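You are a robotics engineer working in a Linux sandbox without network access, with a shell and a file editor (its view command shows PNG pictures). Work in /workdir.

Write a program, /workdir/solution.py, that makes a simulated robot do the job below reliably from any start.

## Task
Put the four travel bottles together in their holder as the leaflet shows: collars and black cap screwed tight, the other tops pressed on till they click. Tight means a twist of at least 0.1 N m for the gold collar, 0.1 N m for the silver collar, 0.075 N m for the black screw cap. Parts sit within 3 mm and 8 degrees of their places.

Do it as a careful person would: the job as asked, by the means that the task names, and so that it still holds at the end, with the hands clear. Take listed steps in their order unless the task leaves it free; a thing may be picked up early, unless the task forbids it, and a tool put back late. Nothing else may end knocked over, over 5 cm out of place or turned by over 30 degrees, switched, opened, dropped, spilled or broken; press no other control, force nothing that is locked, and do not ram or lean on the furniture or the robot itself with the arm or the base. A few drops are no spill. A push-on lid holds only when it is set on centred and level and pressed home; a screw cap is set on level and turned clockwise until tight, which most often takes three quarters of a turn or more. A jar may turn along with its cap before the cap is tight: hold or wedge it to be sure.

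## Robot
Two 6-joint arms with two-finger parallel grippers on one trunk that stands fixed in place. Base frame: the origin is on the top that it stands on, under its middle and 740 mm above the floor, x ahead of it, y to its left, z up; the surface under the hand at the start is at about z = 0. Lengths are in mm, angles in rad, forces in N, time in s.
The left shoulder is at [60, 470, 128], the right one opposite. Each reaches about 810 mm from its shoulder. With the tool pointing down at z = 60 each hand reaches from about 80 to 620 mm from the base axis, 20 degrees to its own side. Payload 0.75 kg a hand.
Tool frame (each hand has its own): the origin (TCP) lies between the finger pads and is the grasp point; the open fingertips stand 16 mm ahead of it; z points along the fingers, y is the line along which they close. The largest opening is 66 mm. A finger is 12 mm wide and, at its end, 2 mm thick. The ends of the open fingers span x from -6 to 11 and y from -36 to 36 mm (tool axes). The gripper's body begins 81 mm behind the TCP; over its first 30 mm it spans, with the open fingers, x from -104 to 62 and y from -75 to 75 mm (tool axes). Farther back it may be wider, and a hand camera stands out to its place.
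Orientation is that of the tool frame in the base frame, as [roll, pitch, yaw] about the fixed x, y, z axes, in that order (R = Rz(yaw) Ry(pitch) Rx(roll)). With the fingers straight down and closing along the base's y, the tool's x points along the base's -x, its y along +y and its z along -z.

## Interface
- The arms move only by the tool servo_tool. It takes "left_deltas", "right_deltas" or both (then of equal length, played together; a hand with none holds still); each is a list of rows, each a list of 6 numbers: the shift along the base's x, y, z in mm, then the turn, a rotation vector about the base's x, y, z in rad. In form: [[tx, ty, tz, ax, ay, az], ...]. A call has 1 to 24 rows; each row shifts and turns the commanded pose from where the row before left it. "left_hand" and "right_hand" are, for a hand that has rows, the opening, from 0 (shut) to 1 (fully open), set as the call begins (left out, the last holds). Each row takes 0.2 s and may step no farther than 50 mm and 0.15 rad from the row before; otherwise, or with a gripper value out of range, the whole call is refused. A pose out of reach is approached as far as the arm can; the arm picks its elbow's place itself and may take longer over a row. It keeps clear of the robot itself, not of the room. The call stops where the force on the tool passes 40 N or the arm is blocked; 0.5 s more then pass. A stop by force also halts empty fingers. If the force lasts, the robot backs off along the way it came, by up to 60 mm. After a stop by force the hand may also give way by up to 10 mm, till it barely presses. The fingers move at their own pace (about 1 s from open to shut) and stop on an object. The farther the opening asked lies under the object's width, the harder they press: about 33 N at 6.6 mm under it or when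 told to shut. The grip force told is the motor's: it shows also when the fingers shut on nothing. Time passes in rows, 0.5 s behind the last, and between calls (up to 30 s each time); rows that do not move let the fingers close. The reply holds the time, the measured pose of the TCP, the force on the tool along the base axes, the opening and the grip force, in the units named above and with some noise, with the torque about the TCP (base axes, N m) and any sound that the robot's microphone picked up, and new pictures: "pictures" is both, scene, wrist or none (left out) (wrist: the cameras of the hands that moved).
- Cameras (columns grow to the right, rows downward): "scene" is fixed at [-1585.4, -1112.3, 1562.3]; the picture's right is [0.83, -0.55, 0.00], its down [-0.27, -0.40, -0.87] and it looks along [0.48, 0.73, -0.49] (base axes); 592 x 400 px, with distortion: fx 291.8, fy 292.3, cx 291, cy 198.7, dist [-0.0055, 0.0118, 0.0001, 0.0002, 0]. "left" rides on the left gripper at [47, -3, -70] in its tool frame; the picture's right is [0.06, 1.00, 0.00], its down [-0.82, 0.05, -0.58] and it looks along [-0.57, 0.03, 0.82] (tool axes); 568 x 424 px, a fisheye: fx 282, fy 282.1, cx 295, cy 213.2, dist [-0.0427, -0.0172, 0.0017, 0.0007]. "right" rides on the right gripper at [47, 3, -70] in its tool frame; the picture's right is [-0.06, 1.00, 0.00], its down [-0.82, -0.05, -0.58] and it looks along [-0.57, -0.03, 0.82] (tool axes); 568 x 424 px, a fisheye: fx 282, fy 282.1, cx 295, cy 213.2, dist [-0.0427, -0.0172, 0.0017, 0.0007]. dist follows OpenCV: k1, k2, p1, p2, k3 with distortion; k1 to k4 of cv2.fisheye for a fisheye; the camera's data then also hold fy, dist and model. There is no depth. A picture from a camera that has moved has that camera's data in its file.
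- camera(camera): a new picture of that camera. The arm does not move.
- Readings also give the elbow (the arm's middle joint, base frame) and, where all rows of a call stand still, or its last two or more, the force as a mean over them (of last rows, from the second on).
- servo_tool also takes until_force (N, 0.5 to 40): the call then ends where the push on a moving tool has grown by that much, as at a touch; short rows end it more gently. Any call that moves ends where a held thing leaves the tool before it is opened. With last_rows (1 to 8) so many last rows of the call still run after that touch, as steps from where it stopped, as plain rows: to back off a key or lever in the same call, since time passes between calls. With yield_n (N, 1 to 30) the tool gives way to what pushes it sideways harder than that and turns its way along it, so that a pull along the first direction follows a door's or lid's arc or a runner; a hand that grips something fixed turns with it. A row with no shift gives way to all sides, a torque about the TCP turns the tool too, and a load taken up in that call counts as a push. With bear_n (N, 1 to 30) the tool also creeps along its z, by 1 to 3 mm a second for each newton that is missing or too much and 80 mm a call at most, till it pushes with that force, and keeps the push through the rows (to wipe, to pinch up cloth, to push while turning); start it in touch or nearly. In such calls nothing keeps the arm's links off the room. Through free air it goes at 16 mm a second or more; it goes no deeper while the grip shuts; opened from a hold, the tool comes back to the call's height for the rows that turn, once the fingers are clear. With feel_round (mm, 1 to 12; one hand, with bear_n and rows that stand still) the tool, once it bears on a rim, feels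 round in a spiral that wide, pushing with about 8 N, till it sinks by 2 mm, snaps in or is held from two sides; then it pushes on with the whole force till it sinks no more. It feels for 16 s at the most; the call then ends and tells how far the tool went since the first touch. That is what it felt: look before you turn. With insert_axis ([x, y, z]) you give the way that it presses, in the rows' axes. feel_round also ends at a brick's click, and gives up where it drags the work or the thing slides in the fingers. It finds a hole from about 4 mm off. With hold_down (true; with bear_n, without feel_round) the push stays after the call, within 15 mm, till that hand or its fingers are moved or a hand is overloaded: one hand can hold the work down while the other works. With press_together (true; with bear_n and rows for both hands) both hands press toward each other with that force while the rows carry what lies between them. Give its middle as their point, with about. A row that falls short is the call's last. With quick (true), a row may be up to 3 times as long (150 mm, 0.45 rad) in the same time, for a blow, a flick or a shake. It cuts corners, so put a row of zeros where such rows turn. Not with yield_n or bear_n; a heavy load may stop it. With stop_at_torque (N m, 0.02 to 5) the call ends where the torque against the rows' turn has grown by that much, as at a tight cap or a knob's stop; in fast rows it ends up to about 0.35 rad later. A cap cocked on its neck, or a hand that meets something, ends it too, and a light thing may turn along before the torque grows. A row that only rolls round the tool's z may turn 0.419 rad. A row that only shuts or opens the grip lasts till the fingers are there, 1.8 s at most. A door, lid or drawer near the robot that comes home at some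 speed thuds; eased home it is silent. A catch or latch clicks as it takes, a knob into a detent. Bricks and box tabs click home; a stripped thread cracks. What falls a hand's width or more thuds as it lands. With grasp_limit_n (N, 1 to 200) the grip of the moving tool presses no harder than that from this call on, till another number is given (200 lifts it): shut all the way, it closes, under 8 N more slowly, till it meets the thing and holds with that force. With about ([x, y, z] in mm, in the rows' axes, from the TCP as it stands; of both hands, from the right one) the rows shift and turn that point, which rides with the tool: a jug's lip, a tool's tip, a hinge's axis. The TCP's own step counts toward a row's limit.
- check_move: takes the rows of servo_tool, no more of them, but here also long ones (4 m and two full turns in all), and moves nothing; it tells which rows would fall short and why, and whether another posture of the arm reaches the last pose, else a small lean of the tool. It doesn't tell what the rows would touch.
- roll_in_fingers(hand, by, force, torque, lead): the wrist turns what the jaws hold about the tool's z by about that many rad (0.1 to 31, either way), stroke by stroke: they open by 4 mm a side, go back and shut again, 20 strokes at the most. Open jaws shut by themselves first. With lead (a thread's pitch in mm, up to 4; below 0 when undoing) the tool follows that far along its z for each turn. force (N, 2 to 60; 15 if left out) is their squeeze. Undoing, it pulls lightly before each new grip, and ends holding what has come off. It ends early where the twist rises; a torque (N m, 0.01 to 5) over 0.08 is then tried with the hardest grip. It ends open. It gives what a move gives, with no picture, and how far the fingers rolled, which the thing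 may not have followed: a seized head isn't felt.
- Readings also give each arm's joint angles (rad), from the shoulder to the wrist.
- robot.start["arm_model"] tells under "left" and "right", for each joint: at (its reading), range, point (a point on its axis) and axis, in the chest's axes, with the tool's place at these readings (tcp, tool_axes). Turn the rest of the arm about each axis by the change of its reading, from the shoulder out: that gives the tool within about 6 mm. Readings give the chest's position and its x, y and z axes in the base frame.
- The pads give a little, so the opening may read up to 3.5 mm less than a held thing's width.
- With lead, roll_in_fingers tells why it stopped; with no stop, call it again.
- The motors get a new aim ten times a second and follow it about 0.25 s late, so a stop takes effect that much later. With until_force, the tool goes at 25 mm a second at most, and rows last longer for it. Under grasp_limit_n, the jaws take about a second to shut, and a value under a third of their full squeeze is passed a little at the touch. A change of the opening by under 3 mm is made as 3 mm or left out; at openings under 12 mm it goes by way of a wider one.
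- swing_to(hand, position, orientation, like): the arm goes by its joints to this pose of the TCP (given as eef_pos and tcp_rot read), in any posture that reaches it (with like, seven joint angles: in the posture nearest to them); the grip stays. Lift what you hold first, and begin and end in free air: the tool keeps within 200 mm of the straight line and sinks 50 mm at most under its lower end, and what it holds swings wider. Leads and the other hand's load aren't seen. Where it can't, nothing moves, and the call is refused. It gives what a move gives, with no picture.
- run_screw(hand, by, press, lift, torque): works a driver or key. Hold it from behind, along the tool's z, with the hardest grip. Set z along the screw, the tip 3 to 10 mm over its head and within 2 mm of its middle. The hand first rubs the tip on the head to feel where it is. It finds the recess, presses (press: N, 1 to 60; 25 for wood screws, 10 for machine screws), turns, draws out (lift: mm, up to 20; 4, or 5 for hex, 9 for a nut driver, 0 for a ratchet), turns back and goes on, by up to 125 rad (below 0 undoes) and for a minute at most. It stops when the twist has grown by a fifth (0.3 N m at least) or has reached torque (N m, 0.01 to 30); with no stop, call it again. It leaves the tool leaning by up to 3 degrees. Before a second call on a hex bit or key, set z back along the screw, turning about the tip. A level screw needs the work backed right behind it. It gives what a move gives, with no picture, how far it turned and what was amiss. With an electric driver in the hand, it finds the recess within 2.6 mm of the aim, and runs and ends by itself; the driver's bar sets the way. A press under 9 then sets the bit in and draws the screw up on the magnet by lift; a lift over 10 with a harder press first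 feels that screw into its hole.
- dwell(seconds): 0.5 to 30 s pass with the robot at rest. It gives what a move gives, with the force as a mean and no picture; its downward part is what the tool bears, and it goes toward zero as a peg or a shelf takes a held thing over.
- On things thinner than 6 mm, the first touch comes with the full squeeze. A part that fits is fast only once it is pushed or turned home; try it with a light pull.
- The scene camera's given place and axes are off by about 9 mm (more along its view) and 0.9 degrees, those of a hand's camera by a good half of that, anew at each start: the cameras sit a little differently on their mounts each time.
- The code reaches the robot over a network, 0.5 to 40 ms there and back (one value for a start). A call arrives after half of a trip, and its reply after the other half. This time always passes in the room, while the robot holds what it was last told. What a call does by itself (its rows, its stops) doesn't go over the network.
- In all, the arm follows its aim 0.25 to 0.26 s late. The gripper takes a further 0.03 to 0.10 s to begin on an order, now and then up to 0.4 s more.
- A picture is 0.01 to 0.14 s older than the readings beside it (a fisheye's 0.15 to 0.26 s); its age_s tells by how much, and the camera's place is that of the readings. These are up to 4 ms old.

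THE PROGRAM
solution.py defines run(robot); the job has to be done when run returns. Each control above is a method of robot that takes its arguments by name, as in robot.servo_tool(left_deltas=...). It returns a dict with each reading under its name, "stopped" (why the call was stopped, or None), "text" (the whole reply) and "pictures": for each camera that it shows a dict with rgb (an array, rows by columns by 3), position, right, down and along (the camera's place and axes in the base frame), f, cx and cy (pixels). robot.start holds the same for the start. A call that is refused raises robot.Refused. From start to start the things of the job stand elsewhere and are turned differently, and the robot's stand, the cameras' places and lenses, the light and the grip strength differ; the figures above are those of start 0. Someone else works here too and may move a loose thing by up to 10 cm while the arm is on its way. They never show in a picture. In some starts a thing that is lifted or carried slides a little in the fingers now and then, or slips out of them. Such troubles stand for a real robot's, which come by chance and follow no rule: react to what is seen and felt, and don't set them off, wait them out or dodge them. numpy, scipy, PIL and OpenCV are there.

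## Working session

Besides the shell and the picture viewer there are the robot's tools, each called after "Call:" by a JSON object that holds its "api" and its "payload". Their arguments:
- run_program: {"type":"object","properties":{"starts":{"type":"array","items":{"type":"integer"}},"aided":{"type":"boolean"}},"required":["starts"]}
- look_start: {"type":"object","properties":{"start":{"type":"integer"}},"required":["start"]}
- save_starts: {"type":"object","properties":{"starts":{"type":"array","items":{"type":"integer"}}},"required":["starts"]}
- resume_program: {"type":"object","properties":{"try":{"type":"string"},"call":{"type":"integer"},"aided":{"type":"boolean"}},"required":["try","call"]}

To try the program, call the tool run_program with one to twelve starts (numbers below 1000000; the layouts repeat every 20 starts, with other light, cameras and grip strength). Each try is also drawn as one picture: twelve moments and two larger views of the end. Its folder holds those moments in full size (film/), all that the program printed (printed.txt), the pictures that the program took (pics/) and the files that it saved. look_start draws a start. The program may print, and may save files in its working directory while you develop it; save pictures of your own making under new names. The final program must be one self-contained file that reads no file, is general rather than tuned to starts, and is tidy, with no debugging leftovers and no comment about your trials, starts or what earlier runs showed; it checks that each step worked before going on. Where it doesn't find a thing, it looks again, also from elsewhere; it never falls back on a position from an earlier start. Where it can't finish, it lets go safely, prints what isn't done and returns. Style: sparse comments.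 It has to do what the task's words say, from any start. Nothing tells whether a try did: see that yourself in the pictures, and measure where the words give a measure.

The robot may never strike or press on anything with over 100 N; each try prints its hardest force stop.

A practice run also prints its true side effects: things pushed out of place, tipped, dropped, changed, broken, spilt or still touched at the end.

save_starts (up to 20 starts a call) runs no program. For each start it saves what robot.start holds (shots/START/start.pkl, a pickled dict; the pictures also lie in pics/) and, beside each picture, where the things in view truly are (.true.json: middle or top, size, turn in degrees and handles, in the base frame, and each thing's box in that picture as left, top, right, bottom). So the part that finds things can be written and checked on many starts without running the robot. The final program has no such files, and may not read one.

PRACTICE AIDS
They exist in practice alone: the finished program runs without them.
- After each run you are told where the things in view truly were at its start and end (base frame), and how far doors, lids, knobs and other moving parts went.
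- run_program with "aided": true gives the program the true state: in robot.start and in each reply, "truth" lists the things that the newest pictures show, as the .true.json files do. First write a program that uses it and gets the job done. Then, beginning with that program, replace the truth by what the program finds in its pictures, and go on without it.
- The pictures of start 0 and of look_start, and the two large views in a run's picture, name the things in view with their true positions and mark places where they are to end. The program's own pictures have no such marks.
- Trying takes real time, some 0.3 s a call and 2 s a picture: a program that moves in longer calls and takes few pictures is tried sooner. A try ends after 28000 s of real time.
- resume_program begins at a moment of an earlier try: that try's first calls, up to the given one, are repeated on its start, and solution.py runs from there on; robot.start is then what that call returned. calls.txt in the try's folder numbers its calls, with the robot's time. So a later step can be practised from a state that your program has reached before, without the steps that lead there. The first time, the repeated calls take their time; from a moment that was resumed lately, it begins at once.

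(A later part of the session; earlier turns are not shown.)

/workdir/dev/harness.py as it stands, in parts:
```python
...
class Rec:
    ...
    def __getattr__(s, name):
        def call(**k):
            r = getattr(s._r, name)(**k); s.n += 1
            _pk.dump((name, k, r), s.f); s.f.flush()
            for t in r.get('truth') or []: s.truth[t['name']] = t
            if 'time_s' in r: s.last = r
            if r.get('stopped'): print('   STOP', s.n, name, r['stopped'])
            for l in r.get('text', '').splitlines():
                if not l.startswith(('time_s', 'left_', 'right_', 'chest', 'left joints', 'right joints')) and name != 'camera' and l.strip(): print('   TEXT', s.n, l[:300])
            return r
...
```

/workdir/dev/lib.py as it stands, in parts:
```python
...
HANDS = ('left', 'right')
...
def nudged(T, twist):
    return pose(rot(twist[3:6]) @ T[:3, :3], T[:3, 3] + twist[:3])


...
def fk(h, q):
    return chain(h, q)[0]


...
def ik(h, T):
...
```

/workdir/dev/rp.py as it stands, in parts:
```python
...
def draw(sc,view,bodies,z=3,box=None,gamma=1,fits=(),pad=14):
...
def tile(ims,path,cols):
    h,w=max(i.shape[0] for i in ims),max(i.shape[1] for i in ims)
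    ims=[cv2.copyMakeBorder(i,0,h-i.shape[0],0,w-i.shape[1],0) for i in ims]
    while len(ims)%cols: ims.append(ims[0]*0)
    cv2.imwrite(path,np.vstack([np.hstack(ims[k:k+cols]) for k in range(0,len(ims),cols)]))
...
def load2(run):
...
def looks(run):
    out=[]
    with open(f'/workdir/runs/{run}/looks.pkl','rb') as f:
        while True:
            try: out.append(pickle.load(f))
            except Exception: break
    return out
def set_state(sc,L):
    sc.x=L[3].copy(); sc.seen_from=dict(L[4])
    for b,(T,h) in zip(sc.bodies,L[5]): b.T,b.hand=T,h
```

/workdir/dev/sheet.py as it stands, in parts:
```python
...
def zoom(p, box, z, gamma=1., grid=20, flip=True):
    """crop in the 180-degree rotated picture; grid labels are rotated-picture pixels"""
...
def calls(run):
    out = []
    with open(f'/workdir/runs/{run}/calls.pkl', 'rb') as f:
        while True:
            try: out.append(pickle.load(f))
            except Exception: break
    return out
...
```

```bash
cd /workdir && tail -n +13 runs/009_start0/out.txt | cut -c1-260 | grep -v "   see" ; sed -n '13,200p' runs/009_start0/out.txt | grep -A14 "spray pump plan" | cut -c1-220
```

```text
[18 48s] spray bottle plan 0.16 left 15 0.1s ([425.0, -16.0, 37.0], 166.0, 0, [0.0, 74.0])
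[25 67s] held F [-0.6, 0.3, -4.3] M [-0.01, -0.07, -0.01] op 18.0 12.9 in hand [2.38 0.07 0.29] [ 0.    0.56 -0.  ]
[41 83s] short 1.4 F [2.0, -1.8, 7.1] M [0.28, 0.2, -0.12] op 18.0 13.4 ([290.0, 10.0, 45.0], 180.0, 0, [8.0, 82.0]) None
[43 86s] done [-0.2  -0.34  0.76] ([290.0, 10.0, 45.0], 180.0, 0, [8.0, 82.0]) None
[43 86s] dropper bottle plan 0.17 left 15 0.2s ([235.0, 13.0, 34.0], 124.0, 0, [0.0, 68.0])
[50 97s] held F [-1.1, -2.1, -6.3] M [-0.11, -0.07, 0.11] op 15.1 13.4 in hand [-0.19  0.23  0.21] [-0.2  -0.74  0.05]
[60 108s] short 1.9 F [2.7, -5.6, 9.1] M [0.34, -0.01, -0.07] op 15.1 12.3 ([290.0, -56.0, 42.0], 89.0, 0, [8.0, 76.0]) None
[62 112s] done [ 0.03 -0.29  1.52] ([290.0, -55.0, 42.0], 90.0, 0, [8.0, 76.0]) None
[62 112s] roller bottle plan 0.30 right 0 0.1s ([357.0, -87.0, 37.0], -92.0, 0, [0.0, 74.0])
[68 127s] held F [1.1, 0.4, -6.0] M [0.09, 0.01, 0.05] op 13.3 12.9 in hand [-0.78 -0.28 -1.48] [ 0.17 -0.53 -0.  ]
[90 149s] short 17.4 F [-0.2, -1.8, 28.6] M [-0.52, 0.65, 0.2] op 13.3 12.8 ([291.0, -113.0, 59.0], -94.0, 2, [21.0, 96.0]) None
[92 154s] done [0.14 0.02 0.96] ([290.0, -113.0, 45.0], -90.0, 0, [8.0, 82.0]) None
[92 154s] dabber bottle plan 0.15 right 15 0.1s ([369.0, 64.0, 27.0], -19.0, 0, [0.0, 54.0])
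[99 166s] held F [1.8, 2.9, -4.8] M [0.08, -0.08, -0.11] op 15.1 12.7 in hand [ 1.83 -0.37  1.15] [ 0.3   0.35 -0.08]
[107 177s] short 1.2 F [-1.3, -0.6, 11.3] M [-0.25, 0.1, -0.14] op 15.1 12.3 ([290.0, -170.0, 35.0], 0.0, 0, [8.0, 62.0]) None
[109 180s] done [0.52 0.45 1.48] ([290.0, -170.0, 35.0], 0.0, 0, [8.0, 62.0]) None
[109 180s] spray pump plan 2.31 right 0 0.1s ([350.0, -303.0, 51.0], -90.0, 0, [8.0, 94.0])
[116 193s] held F [0.9, -0.4, -4.6] M [0.08, -0.04, -0.09] op 10.8 14.5 in hand [ 0.65 -0.01  1.77] [-0.    0.22  0.  ]
[128 208s] short 12.1 F [-0.2, 3.1, 15.9] M [-0.11, -0.05, -0.1] op 10.8 14.4 ([292.0, 12.0, 63.0], -45.0, 1, [20.0, 106.0]) ([291.0, 11.0, 45.0], -180.0, 1, [8.0, 83.0])
[130 211s] done [0.79 0.36 1.99] ([291.0, 11.0, 63.0], -44.0, 0, [20.0, 106.0]) ([290.0, 10.0, 45.0], -180.0, 0, [8.0, 82.0])
[130 211s] pipette plan 2.31 right 0 0.1s ([350.0, -348.0, 49.0], -90.0, 0, [12.0, 86.0])
[137 224s] held F [0.6, -0.6, -4.3] M [0.07, -0.08, -0.06] op 7.2 18.8 in hand [ 0.3  -0.01 -0.76] [ 0.    0.02 -0.  ]
[143 233s] short -1.1 F [0.6, 2.9, 4.3] M [-0.12, 0.07, -0.15] op 7.2 18.8 ([291.0, -54.0, 56.0], -56.0, 5, [18.0, 94.0]) ([290.0, -54.0, 43.0], 90.0, 2, [8.0, 77.0])
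[145 236s] done [ 0.33 -0.29  1.86] ([291.0, -55.0, 55.0], -55.0, 0, [18.0, 92.0]) ([290.0, -55.0, 42.0], 90.0, 0, [8.0, 76.0])
[145 236s] glass stopper plan 0.33 right 0 0.1s ([350.0, -438.0, 64.0], -90.0, 0, [28.0, 100.0])
[150 248s] held F [0.3, -1.0, -5.5] M [0.06, -0.1, 0.02] op 16.9 12.9 in hand [ 0.19  0.19 -1.36] [-0.15 -0.19  0.  ]
[154 256s] short 1.1 F [1.4, 1.4, 11.5] M [-0.18, 0.17, 0.09] op 16.9 12.5 ([291.0, -169.0, 57.0], -30.0, 0, [21.0, 93.0]) ([291.0, -169.0, 35.0], 0.0, 0, [8.0, 62.0])
[155 258s] push 8 True [-0.03 -0.09  0.3 ] F [-1.99, -3.43, 12.66] M [0.17, -0.04, -0.02] op 16.9 12.9 ([291.0, -169.0, 57.0], -30.0, 1, [21.0, 93.0])
[156 260s] push 16 True [-0.01 -0.54 -3.43] F [0.14, -0.46, 16.77] M [0.15, -0.05, 0.07] op 16.9 13.5 ([291.0, -170.0, 57.0], -30.0, 0, [21.0, 93.0])
[157 262s] push 24 True [ -4.05  -5.07 -15.4 ] F [-0.28, -0.72, 9.5] M [0.03, 0.01, 0.02] op 14.0 16.7 ([290.0, -170.0, 57.0], -34.0, 0, [21.0, 93.0])
[158 264s] push 30 True [0.04 0.05 0.37] F [-1.04, -0.95, 31.99] M [0.03, -0.1, -0.06] op 13.7 16.2 ([290.0, -170.0, 57.0], -34.0, 0, [21.0, 93.0])
[161 269s] done [-0.68 -0.46  1.18] ([290.0, -171.0, 57.0], -33.0, 0, [21.0, 93.0]) ([289.0, -171.0, 35.0], 0.0, 0, [8.0, 62.0])
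[161 269s] gold collar plan 0.54 right 15 0.1s ([553.0, -352.0, 7.0], 139.0, 0, [0.0, 14.0])
[169 284s] TROUBLE missed
[169 284s] silver collar plan 0.62 left 15 0.1s ([383.0, 147.0, 7.0], -143.0, 0, [0.0, 14.0])
[177 301s] held F [-0.6, -1.0, -6.5] M [-0.06, -0.09, 0.06] op 23.0 12.2 in hand [-0.49 -0.03 -0.03] [ 0.03 -0.03 -0.01]
[182 309s] short 7.6 F [3.4, -8.2, 9.3] M [0.13, -0.07, -0.09] op 22.3 14.6 ([294.0, -60.0, 80.0], 176.0, 0, [73.0, 87.0]) ([292.0, -57.0, 44.0], 90.0, 6, [8.0, 80.0])
[184 312s] done [0.58 0.44 0.19] ([290.0, -55.0, 78.0], 176.0, 0, [71.0, 85.0]) ([290.0, -55.0, 42.0], 90.0, 0, [8.0, 76.0])
[184 312s] spray head plan 0.31 left 0 0.2s ([127.0, -56.0, 7.0], -122.0, 0, [0.0, 14.0])
[191 326s] held F [1.0, -2.1, -5.4] M [-0.04, -0.02, -0.01] op 13.7 13.5 in hand [-0.46 -0.01 -1.95] [-0.22 -0.04  0.  ]
[201 338s] short 6.3 F [0.8, -2.8, 10.0] M [0.27, -0.04, 0.07] op 13.3 13.4 ([292.0, 8.0, 111.0], 165.0, 2, [104.0, 119.0]) ([290.0, 9.0, 45.0], -180.0, 1, [8.0, 83.0])
[202 340s] push 8 True [ 1.28  2.22 -0.51] F [-6.93, 8.18, 7.38] M [-0.03, -0.1, 0.08] op 13.3 13.8 ([293.0, 10.0, 111.0], 164.0, 2, [104.0, 118.0])
[203 342s] push 16 True [ 4.15  4.37 -9.53] F [-0.41, -2.12, 12.63] M [0.15, -0.1, 0.02] op 12.6 14.9 ([297.0, 15.0, 110.0], 166.0, 22, [100.0, 120.0])
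[204 344s] push 24 True [  6.85   9.48 -21.42] F [0.15, -2.15, 10.82] M [0.04, 0.0, 0.0] op 6.8 13.2 ([298.0, 13.0, 110.0], 159.0, 20, [100.0, 120.0])
[205 346s] push 30 True [ 1.43  1.61 -6.89] F [-2.96, 1.67, 24.96] M [-0.08, -0.26, -0.08] op 5.0 14.3 ([297.0, 12.0, 110.0], 160.0, 16, [101.0, 119.0])
[208 350s] done [-0.1  -0.05  1.74] ([293.0, 11.0, 110.0], 148.0, 13, [101.0, 118.0]) ([290.0, 10.0, 45.0], -180.0, 0, [8.0, 82.0])
cpu 11.907240137999999
[109 180s] spray pump plan 2.31 right 0 0.1s ([350.0, -303.0, 51.0], -90.0, 0, [8.0, 94.0])
[110 184s]    see r pump q0.97 n47 [ 0.6 -0.   0.   0.  -0.2 -0. ]
[111 185s]    see r pump q0.97 n50 
[115 191s]    see r pump q0.00 n0 MISS 
[116 193s] held F [0.9, -0.4, -4.6] M [0.08, -0.04, -0.09] op 10.8 14.5 in hand [ 0.65 -0.01  1.77] [-0.    0.22  0.  ]
[117 197s]    see r bottle q0.98 n57 [-0.1  0.2  0.9 -0.3 -0.3  0.3] | pump q0.64 n72 MOVED [ 2.1 -0.1 -5.7  0.2  4.2 -0.2]
[118 198s]    see r bottle q0.95 n62  | pump q0.65 n72 MOVED [ 0.8  0.2 -3.1 -0.  -0.2 -0.2]
[120 199s]    see r bottle q0.97 n63  | pump q0.57 n79 MOVED [ 1.4  0.  -4.3  0.   0.7 -0.1]
[122 200s]    see r bottle q0.98 n64  | pump q0.57 n76 [-0.3  0.  -0.7  0.  -0.8 -0.2]
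[123 203s]    see r bottle q0.98 n45 MOVED [ 0.2  0.5  0.  -0.1  1.2  0.1] | pump q0.38 n45 MISS 
[127 206s]    see r bottle q0.98 n40  | pump q0.39 n54 MISS 
[128 208s]    see r bottle q0.97 n43  | pump q0.39 n46 MISS 
[128 208s] short 12.1 F [-0.2, 3.1, 15.9] M [-0.11, -0.05, -0.1] op 10.8 14.4 ([292.0, 12.0, 63.0], -45.0, 1, [20.0, 106.0]) ([291.0, 11.0, 45.0], -180.0, 1, [8.0, 83.0])
[130 211s]    see r pump q0.98 n53 [ 1.   0.6  1.9  1.1 -1.1  0. ]
[130 211s] done [0.79 0.36 1.99] ([291.0, 11.0, 63.0], -44.0, 0, [20.0, 106.0]) ([290.0, 10.0, 45.0], -180.0, 0, [8.0, 82.0])
```

```bash
cd /workdir && grep -A400 "spray pump plan" runs/009_start14/out.txt | cut -c1-260 | grep -v "   see" ; sed -n 18,50p runs/009_start0/ctl.txt | cut -c1-170
```

```text
[88 160s] spray pump plan 4.12 right -15 0.1s ([350.0, -253.0, 51.0], -90.0, 0, [8.0, 94.0])
[95 172s] held F [0.4, -1.1, -6.3] M [0.02, -0.16, -0.05] op 10.7 12.7 in hand [ 0.02 -0.19 -1.44] [ 0.15 -0.09  0.04]
[110 193s] short 5.6 F [4.7, 12.9, 5.0] M [-0.17, 0.09, 0.13] op 10.7 13.2 ([292.0, 60.0, 63.0], 60.0, 3, [20.0, 107.0]) ([291.0, 60.0, 45.0], -90.0, 1, [8.0, 82.0])
[112 196s] done [0.02 0.28 0.72] ([291.0, 60.0, 63.0], 60.0, 0, [20.0, 106.0]) ([290.0, 60.0, 45.0], -90.0, 0, [8.0, 82.0])
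[112 196s] pipette plan 2.31 right 0 0.1s ([350.0, -298.0, 49.0], -90.0, 0, [12.0, 86.0])
[118 210s] held F [0.5, -1.2, -5.7] M [0.06, -0.09, 0.11] op 7.1 19.3 in hand [-0.14 -0.02 -0.79] [ 0.01 -0.04 -0.  ]
   STOP 143 servo_tool stopped in row 3 (right hand): the force on the tool passed its limit at 40 N (the readings are from after the stop); the commanded pose is now the measured one
   TEXT 143 stops so far: 1, the hardest at 40 N
   TEXT 143 stopped in row 3 (right hand): the force on the tool passed its limit at 40 N (the readings are from after the stop); the commanded pose is now the measured one
   TEXT 144 stops so far: 1, the hardest at 40 N
   TEXT 145 stops so far: 1, the hardest at 40 N
   TEXT 146 stops so far: 1, the hardest at 40 N
   TEXT 148 stops so far: 1, the hardest at 40 N
   TEXT 149 stops so far: 1, the hardest at 40 N
   TEXT 150 stops so far: 1, the hardest at 40 N
   STOP 151 servo_tool stopped in row 4 (right hand): the force on the tool passed its limit at 43 N (the readings are from after the stop); the commanded pose is now the measured one
   TEXT 151 stops so far: 2, the hardest at 43 N
   TEXT 151 stopped in row 4 (right hand): the force on the tool passed its limit at 43 N (the readings are from after the stop); the commanded pose is now the measured one
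   TEXT 153 stops so far: 2, the hardest at 43 N
   TEXT 154 stops so far: 2, the hardest at 43 N
   TEXT 155 stops so far: 2, the hardest at 43 N
   TEXT 156 stops so far: 2, the hardest at 43 N
   STOP 157 servo_tool stopped in row 5 (right hand): the force on the tool passed its limit at 46 N (the readings are from after the stop); the commanded pose is now the measured one
   TEXT 157 stops so far: 3, the hardest at 46 N
   TEXT 157 stopped in row 5 (right hand): the force on the tool passed its limit at 46 N (the readings are from after the stop); the commanded pose is now the measured one
[157 253s] short 25.6 F [-7.9, -13.2, -3.5] M [0.11, 0.04, -0.01] op 7.1 19.1 ([294.0, 0.0, 58.0], -60.0, 9, [20.0, 97.0]) ([292.0, -2.0, 44.0], 90.0, 8, [8.0, 81.0])
   TEXT 158 stops so far: 3, the hardest at 46 N
   TEXT 159 stops so far: 3, the hardest at 46 N
[159 256s] done [-0. -0.  0.] ([290.0, -7.0, 55.0], -48.0, 0, [18.0, 92.0]) ([290.0, -6.0, 42.0], 90.0, 0, [8.0, 76.0])
[159 256s] glass stopper plan 0.33 right 0 0.1s ([350.0, -388.0, 64.0], -90.0, 0, [28.0, 100.0])
   TEXT 160 stops so far: 3, the hardest at 46 N
   TEXT 161 stops so far: 3, the hardest at 46 N
   TEXT 162 stops so far: 3, the hardest at 46 N
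   TEXT 163 stops so far: 3, the hardest at 46 N
   TEXT 164 stops so far: 3, the hardest at 46 N
   TEXT 165 stops so far: 3, the hardest at 46 N
   TEXT 166 stops so far: 3, the hardest at 46 N
[166 270s] held F [0.6, 1.2, -5.8] M [-0.02, -0.11, -0.06] op 16.6 15.8 in hand [-1.74 -0.33 -1.75] [ 0.34 -0.63 -0.  ]
   TEXT 167 stops so far: 3, the hardest at 46 N
   TEXT 168 stops so far: 3, the hardest at 46 N
   TEXT 169 stops so far: 3, the hardest at 46 N
   TEXT 170 stops so far: 3, the hardest at 46 N
   TEXT 171 stops so far: 3, the hardest at 46 N
   TEXT 173 stops so far: 3, the hardest at 46 N
   TEXT 175 stops so far: 3, the hardest at 46 N
   TEXT 176 stops so far: 3, the hardest at 46 N
   TEXT 177 stops so far: 3, the hardest at 46 N
   TEXT 178 stops so far: 3, the hardest at 46 N
   TEXT 179 stops so far: 3, the hardest at 46 N
   TEXT 181 stops so far: 3, the hardest at 46 N
[181 286s] short 1.2 F [0.2, 1.4, 6.0] M [-0.15, 0.06, 0.02] op 16.6 15.9 ([290.0, -119.0, 57.0], -46.0, 1, [21.0, 93.0]) ([290.0, -119.0, 35.0], -90.0, 0, [8.0, 62.0])
   TEXT 182 stops so far: 3, the hardest at 46 N
[182 288s] push 8 True [ 0.46 -0.83 -0.58] F [0.77, 1.28, 10.14] M [0.11, -0.06, 0.0] op 16.6 15.4 ([290.0, -119.0, 57.0], -46.0, 1, [21.0, 93.0])
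   TEXT 183 stops so far: 3, the hardest at 46 N
[183 290s] push 16 True [ 0.4  -0.06 -0.57] F [1.24, 3.08, 18.05] M [-0.06, 0.12, 0.01] op 16.6 16.0 ([290.0, -120.0, 57.0], -46.0, 0, [21.0, 93.0])
   TEXT 184 stops so far: 3, the hardest at 46 N
[184 292s] push 24 True [ -1.86  -4.52 -13.84] F [1.24, 3.32, 11.25] M [0.2, -0.04, 0.07] op 13.9 14.4 ([290.0, -120.0, 57.0], -45.0, 1, [21.0, 93.0])
   TEXT 185 stops so far: 3, the hardest at 46 N
[185 294s] push 30 True [-0.88 -0.78 -3.55] F [0.67, 3.15, 28.07] M [0.16, 0.24, -0.11] op 13.4 14.1 ([290.0, -120.0, 57.0], -45.0, 1, [21.0, 93.0])
   TEXT 186 stops so far: 3, the hardest at 46 N
   TEXT 187 stops so far: 3, the hardest at 46 N
   TEXT 188 stops so far: 3, the hardest at 46 N
[188 298s] done [ 0.82 -0.57  1.47] ([290.0, -120.0, 57.0], -45.0, 0, [21.0, 93.0]) ([290.0, -120.0, 35.0], -90.0, 0, [8.0, 62.0])
[188 298s] gold collar plan 0.63 right -15 0.1s ([255.0, -439.0, 7.0], 122.0, 0, [0.0, 14.0])
   TEXT 189 stops so far: 3, the hardest at 46 N
   TEXT 190 stops so far: 3, the hardest at 46 N
   TEXT 191 stops so far: 3, the hardest at 46 N
   TEXT 192 stops so far: 3, the hardest at 46 N
   TEXT 193 stops so far: 3, the hardest at 46 N
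   TEXT 194 stops so far: 3, the hardest at 46 N
   TEXT 195 stops so far: 3, the hardest at 46 N
   TEXT 196 stops so far: 3, the hardest at 46 N
[196 313s] TROUBLE missed
[196 313s] silver collar plan 0.39 left 0 0.1s ([312.0, 201.0, 7.0], -179.0, 0, [0.0, 14.0])
   TEXT 197 stops so far: 3, the hardest at 46 N
   TEXT 198 stops so far: 3, the hardest at 46 N
   TEXT 199 stops so far: 3, the hardest at 46 N
   TEXT 200 stops so far: 3, the hardest at 46 N
   TEXT 201 stops so far: 3, the hardest at 46 N
   TEXT 202 stops so far: 3, the hardest at 46 N
   TEXT 203 stops so far: 3, the hardest at 46 N
[203 327s] held F [0.4, -1.6, -6.1] M [-0.08, -0.01, 0.0] op 22.7 12.8 in hand [-1.52  0.06 -1.62] [-0.12 -0.04  0.  ]
   TEXT 204 stops so far: 3, the hardest at 46 N
   TEXT 205 stops so far: 3, the hardest at 46 N
   TEXT 206 stops so far: 3, the hardest at 46 N
   TEXT 207 stops so far: 3, the hardest at 46 N
   TEXT 208 stops so far: 3, the hardest at 46 N
   TEXT 209 stops so far: 3, the hardest at 46 N
   TEXT 211 stops so far: 3, the hardest at 46 N
   TEXT 212 stops so far: 3, the hardest at 46 N
   TEXT 213 stops so far: 3, the hardest at 46 N
   TEXT 214 stops so far: 3, the hardest at 46 N
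   TEXT 216 stops so far: 3, the hardest at 46 N
   TEXT 217 stops so far: 3, the hardest at 46 N
   TEXT 218 stops so far: 3, the hardest at 46 N
   TEXT 219 stops so far: 3, the hardest at 46 N
   TEXT 221 stops so far: 3, the hardest at 46 N
   TEXT 222 stops so far: 3, the hardest at 46 N
   TEXT 223 stops so far: 3, the hardest at 46 N
[223 350s] short 5.8 F [3.8, -4.8, 12.3] M [0.32, 0.0, -0.1] op 22.5 16.0 ([290.0, -7.0, 79.0], 135.0, 1, [71.0, 86.0]) ([290.0, -6.0, 42.0], 90.0, 1, [8.0, 76.0])
   TEXT 224 stops so far: 3, the hardest at 46 N
   STOP 225 roll_in_fingers the arm has no room for the strokes
   TEXT 225 stops so far: 3, the hardest at 46 N
   TEXT 225 fingers rolled: 2.147
   TEXT 225 strokes: 5
   TEXT 225 stopped: the arm has no room for the strokes
[225 387s] rolled [ 0.01  0.02 -0.03 -0.02  0.04 -2.46] F [-3.9, 8.8, 0.3] M [-0.2, 0.0, 0.09] op 23.1 13.1
   TEXT 226 stops so far: 3, the hardest at 46 N
[226 388s] TROUBLE out of reach
[226 388s] spray head plan 0.89 right -15 0.1s ([354.0, -69.0, 7.0], 146.0, 0, [0.0, 14.0])
   TEXT 227 stops so far: 3, the hardest at 46 N
   TEXT 228 stops so far: 3, the hardest at 46 N
   TEXT 229 stops so far: 3, the hardest at 46 N
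   TEXT 230 stops so far: 3, the hardest at 46 N
   TEXT 231 stops so far: 3, the hardest at 46 N
   TEXT 232 stops so far: 3, the hardest at 46 N
   TEXT 233 stops so far: 3, the hardest at 46 N
   TEXT 234 stops so far: 3, the hardest at 46 N
   TEXT 235 stops so far: 3, the hardest at 46 N
[235 410s] held F [0.0, 0.9, -5.6] M [0.04, -0.03, 0.12] op 13.4 15.9 in hand [ 1.72 -0.01  0.78] [-0.21 -0.19 -0.06]
   TEXT 236 stops so far: 3, the hardest at 46 N
   TEXT 237 stops so far: 3, the hardest at 46 N
   TEXT 238 stops so far: 3, the hardest at 46 N
   TEXT 239 stops so far: 3, the hardest at 46 N
[239 421s] short 6.6 F [6.4, 16.8, 6.9] M [-0.21, -0.09, 0.08] op 13.4 15.5 ([291.0, 60.0, 112.0], -78.0, 1, [105.0, 119.0]) ([290.0, 60.0, 45.0], -90.0, 0, [8.0, 82.0])
   TEXT 240 stops so far: 3, the hardest at 46 N
[240 423s] push 8 True [-1.68 -0.62 -1.7 ] F [-0.59, -4.73, 7.91] M [0.13, -0.33, -0.09] op 13.4 15.7 ([288.0, 59.0, 110.0], -78.0, 1, [103.0, 117.0])
   TEXT 241 stops so far: 3, the hardest at 46 N
[241 424s] push 16 True [ -7.06  -1.03 -10.67] F [2.63, 4.94, 15.0] M [0.02, -0.29, -0.01] op 13.0 14.8 ([283.0, 59.0, 109.0], -67.0, 11, [100.0, 117.0])
   TEXT 242 stops so far: 3, the hardest at 46 N
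[242 426s] push 24 True [ -5.64  -0.71 -12.48] F [1.41, -1.6, 16.83] M [-0.09, -0.53, 0.09] op 10.9 13.5 ([281.0, 57.0, 109.0], -68.0, 9, [101.0, 118.0])
   STOP 243 servo_tool stopped in row 6 (right hand): the force on the tool passed its limit at 40 N (the readings are from after the stop); the commanded pose is now the measured one
   TEXT 243 stops so far: 4, the hardest at 46 N
   TEXT 243 stopped in row 6 (right hand): the force on the tool passed its limit at 40 N (the readings are from after the stop); the commanded pose is now the measured one
[243 428s] push 30 False [ 0.88 -0.33  1.25] F [6.99, 13.59, 32.41] M [0.14, 0.02, 0.05] op 10.9 13.1 ([281.0, 57.0, 109.0], -69.0, 9, [101.0, 118.0])
   TEXT 244 stops so far: 4, the hardest at 46 N
   TEXT 245 stops so far: 4, the hardest at 46 N
   TEXT 246 stops so far: 4, the hardest at 46 N
[246 432s] done [-0.71  0.41  3.42] ([289.0, 61.0, 108.0], -78.0, 4, [101.0, 116.0]) ([290.0, 60.0, 45.0], -90.0, 0, [8.0, 82.0])
cpu 12.838325753000001
18 l 9 1 mv [730 123 -94 115  37 378] err [ 2  8  5 -1 -2  6] mm [-0.3 -0.1 -3.2] lead [  6   6 -10   2   3   1] play [ 5.7 11.   7.7  2.2  2.4  3.9]
19 l 14 1 mv [ -264  1019 -1073    53  -374  -976] err [ 0 -8 -1 -1 -2 -2] mm [ 0.7 -0.3  5.1] lead [-5 15 -7  2 -2 -4] play [ 5.7 11.3  7.5  2.2  2.4  3.9]
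20 l 4 1 mv [  0  16  37   5 -38  -8] err [ 0  3 -2  0  2  1] mm [-0.2  0.1 -1.2] lead [-5 11  8  2 -3 -4] play [ 5.7 11.   7.9  2.2  2.4  3.9]
21 l 3 1 mv [  1   6  35  -1 -46  -3] err [-1 -5  4  5 -1 -2] mm [-0.5 -0.   1.7] lead [-5 13  6  1 -2 -3] play [ 5.7 11.4  7.6  2.1  2.5  4. ]
22 l 1 1 mv [ 1  5 -4 -5  1  2] err [ -1  -1 -12  -4  11   3] mm [1.2 0.2 3.9] lead [-4 12 -2  0 -2  3] play [ 5.6 11.4  3.6  1.   1.   3.1]
23 l 2 1 mv [  1   1  12   4 -11  -3] err [-3  1 -5  0 -1  2] mm [2.2 0.  1. ] lead [-1 10  6  1  0 -4] play [ 5.5 11.4  4.6  1.   1.   3.4]
25 l 4 0 mv [ -1 -11 -80  -2  90   5] err [ 1  4 -1 -3  4  0] mm [-0.2  0.6 -2.4] lead [ -2 -16  -3   2  -3   3] play [ 5.5 11.4  4.6  1.   1.   3.4]
26 l 10 1 mv [ 233 -387  603 -139 -216  527] err [ 1  3  3  1 -1 -5] mm [-1.   0.2 -2.5] lead [ 5 10  5  0 -1  1] play [ 5.5 11.4  4.6  1.   1.   3.4]
27 l 3 1 mv [ -1   7  27  -4 -39  15] err [-4  0  4  4 -4 -6] mm [ 1.1  0.7 -1. ] lead [-4 11  4 -2  0  4] play [ 4.8 11.5  4.6  1.1  1.   3.6]
28 l 1 1 mv [ 4  0  0 -4  0  6] err [-2  0  0  2  0  1] mm [0.4 0.2 0. ] lead [ 6 11  4 -2  0  3] play [ 5.3 11.5  4.6  1.2  1.   3.6]
30 l 1 1 mv [ 3  0  0 -1  0 -2] err [ 0  0  0 -6  0  2] mm [ 0.7  0.5 -0.1] lead [ 5 11  4  2  0 -4] play [ 5.3 11.4  4.6  1.1  1.   3.9]
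31 l 1 1 mv [ 0  0  0  6  0 -1] err [0 2 0 0 5 1] mm [-0.7  0.8 -1.3] lead [ 5  9  4  1 -2 -5] play [ 5.3 11.4  4.6  1.1  1.   4. ]
32 l 2 1 mv [ 0  0  0  1 -6 -3] err [ 2  0  0 -3 -1  3] mm [-0.6 -0.5  0. ] lead [ 3  9  4  3 -1 -6] play [ 5.3 11.4  4.5  1.3  1.   4.1]
33 l 1 1 mv [-2  0  0  2  1 -2] err [ 2  1  0 -2 -1  2] mm [-0.7 -0.5 -0.5] lead [-6  8  4  2  2 -5] play [ 5.6 11.4  4.5  1.4  1.   4.2]
35 l 2 1 mv [-2 -2 -7  3  9 -3] err [ 0  2  7  2 -7 -2] mm [-0.7  0.3 -2.9] lead [ -6 -12  -7   0   5  -3] play [ 5.7 12.1  5.4  1.3  1.   4.1]
36 l 2 1 mv [ 0 -2 -7 -2  7  2] err [ 0  1  2  2 -4 -2] mm [-0.4 -0.5 -0.8] lead [ -6 -13  -6  -2   3   5] play [ 5.7 12.2  5.5  1.6  1.   4.4]
37 l 1 1 mv [-1  0  0 -2  1  2] err [-2  0 -3  0  3 -1] mm [1.2 0.3 0.9] lead [ -4 -12  -4  -2  -1   5] play [ 5.6 12.2  5.4  1.6  1.   4.5]
38 l 1 1 mv [3 0 0 0 1 1] err [ 0  0 -7 -1  2  5] mm [ 0.6 -1.4  2.3] lead [  5 -12  -1  -1   0   2] play [ 5.6 12.2  5.2  1.6  1.   4.4]
40 l 2 1 mv [ 0  0  0  0  8 -4] err [ 0  0  0  0  1 -3] mm [-0.2  0.  -0. ] lead [  5 -12  -1  -1   1  -3] play [ 5.6 12.2  5.2  1.6  1.   4.1]
41 l 6 0 mv [  1  29  51  -5 -80  10] err [-1 -7 -1 -1  0 -5] mm [ 0.7 -0.3  4. ] lead [ 6 19  6 -1 -1  9] play [ 5.6 12.2  5.2  1.6  1.   4.1]
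43 l 5 1 mv [ -1 -35 -66   7 100 -13] err [ 1  0  1  0  1 -1] mm [-0.6  0.2 -0.2] lead [  5 -12  -6   1   1  -4] play [ 5.6 12.2  5.2  1.6  1.   4.1]
44 l 6 1 mv [117 -50 138 -38 -56 207] err [-3 -2 -1 -1 -1 -2] mm [1.7 0.2 1.4] lead [  8 -10   6  -2  -1   5] play [ 5.6 12.2  5.3  1.6  1.   4.1]
45 l 3 1 mv [  5  20  28  -6 -42  12] err [-2 -4  1  1  0 -5] mm [0.6 0.3 1.9] lead [ 6 13  5 -2 -1  5] play [ 5.6 12.8  5.3  1.6  1.   4.2]
46 l 3 1 mv [  3  24  23  -7 -44  14] err [ 1  2 -5  2  5 -7] mm [-0.8 -0.7  0.3] lead [ 5 12  7 -2 -3  7] play [ 5.6 12.7  5.3  1.6  1.   4.2]
47 l 2 1 mv [-1  0  0 -1  1  5] err [-1  0  0 -4  1  5] mm [ 0.7  0.4 -0. ] lead [-5 12  5  0  0  2] play [ 5.6 12.7  5.3  1.6  1.   4.2]
48 l 1 1 mv [ 1  0  0  4  0 -5] err [-1  0  0 -3 -2  5] mm [ 0.8 -0.1  0.1] lead [-4 12  5  3  1 -7] play [ 5.6 12.7  5.3  1.9  1.   4.6]
50 l 4 0 mv [ -1 -37 -50   9  85 -16] err [ 1  4  3 -2 -1  4] mm [-0.3  0.6 -2.6] lead [ -7 -16  -8   4   2  -9] play [ 5.6 12.7  5.3  1.9  1.   4.6]
51 l 13 1 mv [-120  267 -493  205  198 -786] err [ 0  0  2  2 -1  4] mm [-0.6 -0.1 -0.9] lead [-5 14  5  2 -1 -5] play [ 5.6 12.7  5.3  1.9  1.   4.6]
52 l 3 1 mv [  0   8  30   0 -37 -10] err [ 0 -1 -2  2  1  1] mm [-0.4 -0.5  1.2] lead [-5 13  6 -1 -1 -5] play [ 5.6 12.7  5.4  1.9  1.   4.6]
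53 l 1 1 mv [ 0  0  0 -3  2  1] err [ 0  0  4 -6  0  1] mm [ 0.5  1.4 -1.6] lead [-5 13  4  0  1  4] play [ 5.6 12.7  5.3  1.6  1.   4.6]
54 l 2 1 mv [ 0  0  0  8 -4 -2] err [ 0  3  0  1 -2  2] mm [-0.2 -0.4 -1.6] lead [-5 11  4  1  0 -5] play [ 5.6 12.7  5.3  1.6  1.   4.6]
55 l 1 1 mv [-1  0  0  1  0 -4] err [ 1  0  0 -1  0  4] mm [-0.6 -0.3 -0. ] lead [-6 11  4  2  0 -7] play [ 5.6 12.7  5.3  1.6  1.   4.6]
56 l 1 1 mv [-1  0  0  1  0 -4] err [ 1  0  0 -1  0  4] mm [-0.6 -0.3 -0. ] lead [-6 11  4  2  0 -7] play [ 5.6 12.7  5.3  1.6  1.   4.6]
```

```bash
cd /workdir && sed -i "s/if not l.startswith(('time_s', /if not l.startswith(('stop', 'time_s', /" dev/harness.py && cat > /tmp/e.py <<'EOF'
import sys; sys.path.insert(0,'/workdir/dev')
from rp import *
def J_(r,h): return np.delete(np.array(r[h+'_joint angles'],float),2)
C=[(n,k,{a:b for a,b in r.items() if a!='pictures'}) for n,k,r in calls(sys.argv[1])]
last=C[0][2]
for i,(n,k,r) in enumerate(C):
    if 'time_s' not in r: continue
    for h in HANDS:
        if h+'_deltas' in k and int(sys.argv[2])<=i<=int(sys.argv[3]):
            D=np.array(k[h+'_deltas']); q=J_(last,h); T=fk(h,q)
            for d in D: T=nudged(T,d)
            print(i,h[0],len(D),'cmd',((ik(h,T)-q)*1e3).round(1),'got',((J_(r,h)-q)*1e3).round(),'q',J_(r,h) if i==int(sys.argv[2]) else '', 'dt %.1f'%(r['time_s']-last['time_s']))
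    last=r
EOF
python /tmp/e.py 009_start0 20 41;  python /tmp/e.py 009_start0 70 89
```

```text
20 l 5 cmd [ -0.   15.2  45.8   4.7 -36.5  -7. ] got [  0.  19.  35.   5. -36.  -7.] q [ 0.85  0.75  0.88  0.2   1.25 -0.21] dt 1.6
21 l 4 cmd [  0.6   7.1  32.6  -0.7 -44.1  -2. ] got [  0.   1.  39.   4. -47.  -5.] q  dt 1.3
22 l 2 cmd [  0.6   2.6 -17.2  -7.4   5.7   9.6] got [  0.   4. -16.  -9.  12.   5.] q  dt 0.9
23 l 3 cmd [ 0.7  1.  16.6  5.4 -9.  -8.4] got [ -2.   2.   7.   4. -12.  -1.] q  dt 1.2
24 l 6 cmd [-0.  0. -0.  0.  0. -0.] got [ 0.  0.  2.  3.  0. -4.] q  dt 2.9
25 l 5 cmd [ -0.6 -36.4 -82.   -0.6  88.5   7.7] got [  0.  -7. -81.  -5.  94.   5.] q  dt 1.5
26 l 11 cmd [ 230.2 -349.8  621.8 -108.6 -232.7  500.3] got [ 234. -384.  606. -138. -217.  522.] q  dt 2.8
27 l 4 cmd [-11.6   9.1  26.2  -4.8 -38.6  17.1] got [ -5.   7.  31.   0. -43.   9.] q  dt 1.3
28 l 2 cmd [12.8  0.1 -0.1 -3.9 -0.1  5.8] got [ 2.  0.  0. -2.  0.  7.] q  dt 1.0
30 l 2 cmd [ 2.4 -0.   0.  -0.2 -0.3 -8.5] got [ 3.  0.  0. -7.  0.  0.] q  dt 0.9
31 l 2 cmd [-0.3  0.  -0.   5.2  0.1 -1.1] got [0. 2. 0. 6. 5. 0.] q  dt 0.9
32 l 3 cmd [-0.5 -0.1 -0.   1.2 -4.7 -2.5] got [ 2.  0.  0. -2. -7.  0.] q  dt 1.2
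33 l 2 cmd [-10.5   0.1  -0.2   0.6   2.6  -0.2] got [0. 1. 0. 0. 0. 0.] q  dt 0.9
35 l 3 cmd [ -1.7 -22.6 -13.9   1.6   8.1  -1.9] got [-2.  0.  0.  5.  2. -5.] q  dt 1.1
36 l 3 cmd [-0.4 -2.1 -5.  -3.3  3.   9.1] got [ 0. -1. -5.  0.  3.  0.] q  dt 1.1
37 l 2 cmd [-0.4  0.4  0.8 -1.3 -1.2  1.6] got [-3.  0. -3. -2.  4.  1.] q  dt 0.9
38 l 2 cmd [12.6  0.1 -0.1 -0.1  2.5  0.6] got [ 3.  0. -7. -1.  3.  6.] q  dt 1.0
40 l 3 cmd [-0.1  0.2  0.1 -0.9  9.2 -9.5] got [ 0.  0.  0.  0.  9. -7.] q  dt 1.1
41 l 7 cmd [  0.5  59.5  48.6  -5.1 -78.5  16.3] got [  0.  22.  50.  -6. -80.   5.] q  dt 1.9
70 r 4 cmd [-12.   16.9  20.8   2.6 -29.8  25.8] got [ -7.  19.  13.   0. -21.  19.] q [ 0.99  0.3   1.59  0.01  1.29 -0.01] dt 1.3
71 r 3 cmd [ 0.2 -0.  -0.7  2.7 -4.7  7.8] got [ 0.  0.  4.  0. -8.  8.] q  dt 1.2
72 r 2 cmd [ 0.3 -0.  -0.   1.5 -4.7  0.6] got [-2.  0.  2.  7. -4.  2.] q  dt 0.9
73 r 3 cmd [ 7.1  0.  -0.1 -5.9 -2.9 -8.8] got [ 2.  0.  0. -9. -3.  2.] q  dt 1.1
74 r 2 cmd [ 0.3 -0.   0.   5.   0.1 -2.4] got [ 0.  0.  0.  7. -4. -4.] q  dt 0.9
76 r 3 cmd [-1.   0.   0.1  0.2  6.8 25. ] got [ 0.  1.  0.  0.  9. 18.] q  dt 1.2
77 r 2 cmd [ -0.5  -0.   -0.   -0.4  -4.2 -10.7] got [0. 0. 0. 0. 2. 0.] q  dt 0.9
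78 r 2 cmd [-0.6 -0.  -0.  -0.2 -2.6 -1.3] got [ 0.  0.  0.  0. -9. -4.] q  dt 0.9
79 r 2 cmd [-0.7  0.   0.  -0.1  4.2 10.5] got [0. 0. 1. 0. 7. 4.] q  dt 0.9
81 r 4 cmd [-9.  -0.   0.1  8.7  0.2 28.7] got [-5.  0.  0.  9.  2. 26.] q  dt 1.4
82 r 2 cmd [ 8.1  0.  -0.1 -3.7 -1.3  1.9] got [ 0.  0.  0.  0. -9.  5.] q  dt 0.9
83 r 3 cmd [  0.8   0.1  -0.   -1.9   5.5 -10.3] got [ 2.  0.  0. -7.  9.  0.] q  dt 1.1
84 r 2 cmd [-7.4  0.  -0.1  4.  -2.9 -1.5] got [ 0.  0.  0.  0.  0. -3.] q  dt 0.9
86 r 3 cmd [-0.5 -0.  -0.1  3.8 -4.  12.4] got [ 0.  0.  0.  7. -6.  0.] q  dt 1.2
87 r 2 cmd [-0.5  0.   0.  -2.6  0.8  1.9] got [ 0.  0.  0.  0. -1.  0.] q  dt 0.9
88 r 2 cmd [-0.4  0.   0.  -0.6  1.6  1.6] got [0. 0. 0. 0. 0. 0.] q  dt 0.9
89 r 2 cmd [-0.4  0.   0.  -0.6  0.7  1.5] got [0. 0. 0. 0. 0. 7.] q  dt 0.9
```

```bash
cd /workdir && cat > dev/show.py <<'EOF'
"""show.py run idx,idx,... size cols [names] [pad]: overlays of the noted state"""
import sys; sys.path.insert(0,'/workdir/dev')
from rp import *
ims=[]
for run,ids in zip(sys.argv[1].split('+'),sys.argv[2].split('+')):
    sg,V,tr=load2(run); sc=sg.scene; byi={(v.idx,v.h):v for v in V}; LL=looks(run); B={b.name:b for b in sc.bodies}
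    for i in map(int,ids.split(',')):
        L=[L for L in LL if L[0]==i]; v=[v for v in V if v.idx==i][0]
        if not L: ims.append(zoom(dict(rgb=v.rgb),(150,90,410,350),int(sys.argv[3])/260,.8,grid=0)); continue
        L=L[-1]; set_state(sc,L); names=(sys.argv[5] if len(sys.argv)>5 and sys.argv[5] else L[2]).split(',')
        ims.append(draw(sc,byi[L[0],L[1]],[B[n] for n in names if n in B],box=int(sys.argv[3]),pad=int(sys.argv[6]) if len(sys.argv)>6 else 25,gamma=.8))
tile(ims,'/tmp/o.png',int(sys.argv[4]))
EOF
grep -n "see" runs/009_start0/out.txt | sed -n '/\[1[6-9][0-9] /p;/\[8[0-9] /p' | cut -c1-200; python dev/show.py 009_start0 115,117,118,122,123,128,167,181,182,199,201,89 370 4
```

```text
48:[80 139s]    see r bottle q0.67 n74 MOVED [-1.  -0.3 -0.9  0.4 -1.4 -2.1]
49:[85 144s]    see r bottle q0.71 n77 [ 0.4 -0.1  0.3  0.1  0.6 -0.2]
108:[161 269s]    see r stopper q0.52 n70 [-0.7 -0.5  1.4  0.6 -0.3 -0. ]
111:[162 273s]    see r collar q0.94 n99 
112:[163 274s]    see r collar q0.92 n100 
115:[171 292s]    see l collar q0.86 n92 
116:[172 293s]    see l collar q0.92 n92 
117:[176 299s]    see l collar q0.82 n77 [ 0.8 -0.1  0.6 -0.  -0.  -0.2]
119:[178 304s]    see l bottle q0.95 n59 MOVED [-0.6 -1.1 -0.1  0.5 -0.  -1.6] | pipette q0.98 n25 [-0.1 -0.1 -0.9 -0.2  0.   0. ] | collar q0.86 n78 
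120:[179 305s]    see l bottle q0.97 n59  | pipette q0.99 n12  | collar q0.87 n77 
121:[181 306s]    see l bottle q0.96 n60  | pipette q0.98 n12  | collar q0.89 n78 
122:[182 309s]    see l bottle q0.96 n48 MOVED [ 1.7 -1.1  0.6  1.8  1.7  0.6] | pipette q0.49 n26 MISS  | collar q0.74 n55 MOVED [-3.5 -0.  -2.  -0.5 -0.7  0.2]
124:[184 312s]    see l collar q0.63 n68 [ 0.7  0.4  0.2  0.4  0.1 -0.2]
127:[185 315s]    see l head q0.98 n29 [ 0.1 -0.6 -0.   0.  -0.   0. ]
128:[186 318s]    see l head q0.95 n42 
129:[190 324s]    see l head q0.65 n32 
131:[192 330s]    see l bottle q0.85 n68  | pump q0.98 n51 [ 0.1 -0.  -1.5 -0.5  0.4 -0. ] | head q0.82 n29 
132:[193 331s]    see l bottle q0.89 n58  | pump q0.98 n29  | head q0.82 n29 
133:[198 335s]    see l bottle q0.89 n61 MOVED [-1.8 -1.4  0.1 -1.1  1.6  0.8] | pump q0.99 n33  | head q0.84 n29 Traceback (most recent call last):
  File "/workdir/dev/show.py", line 8, in <module>
    L=[L for L in LL if L[0]==i]; v=[v for v in V if v.idx==i][0]
                                    ~~~~~~~~~~~~~~~~~~~~~~~~~~^^^
IndexError: list index out of range
```

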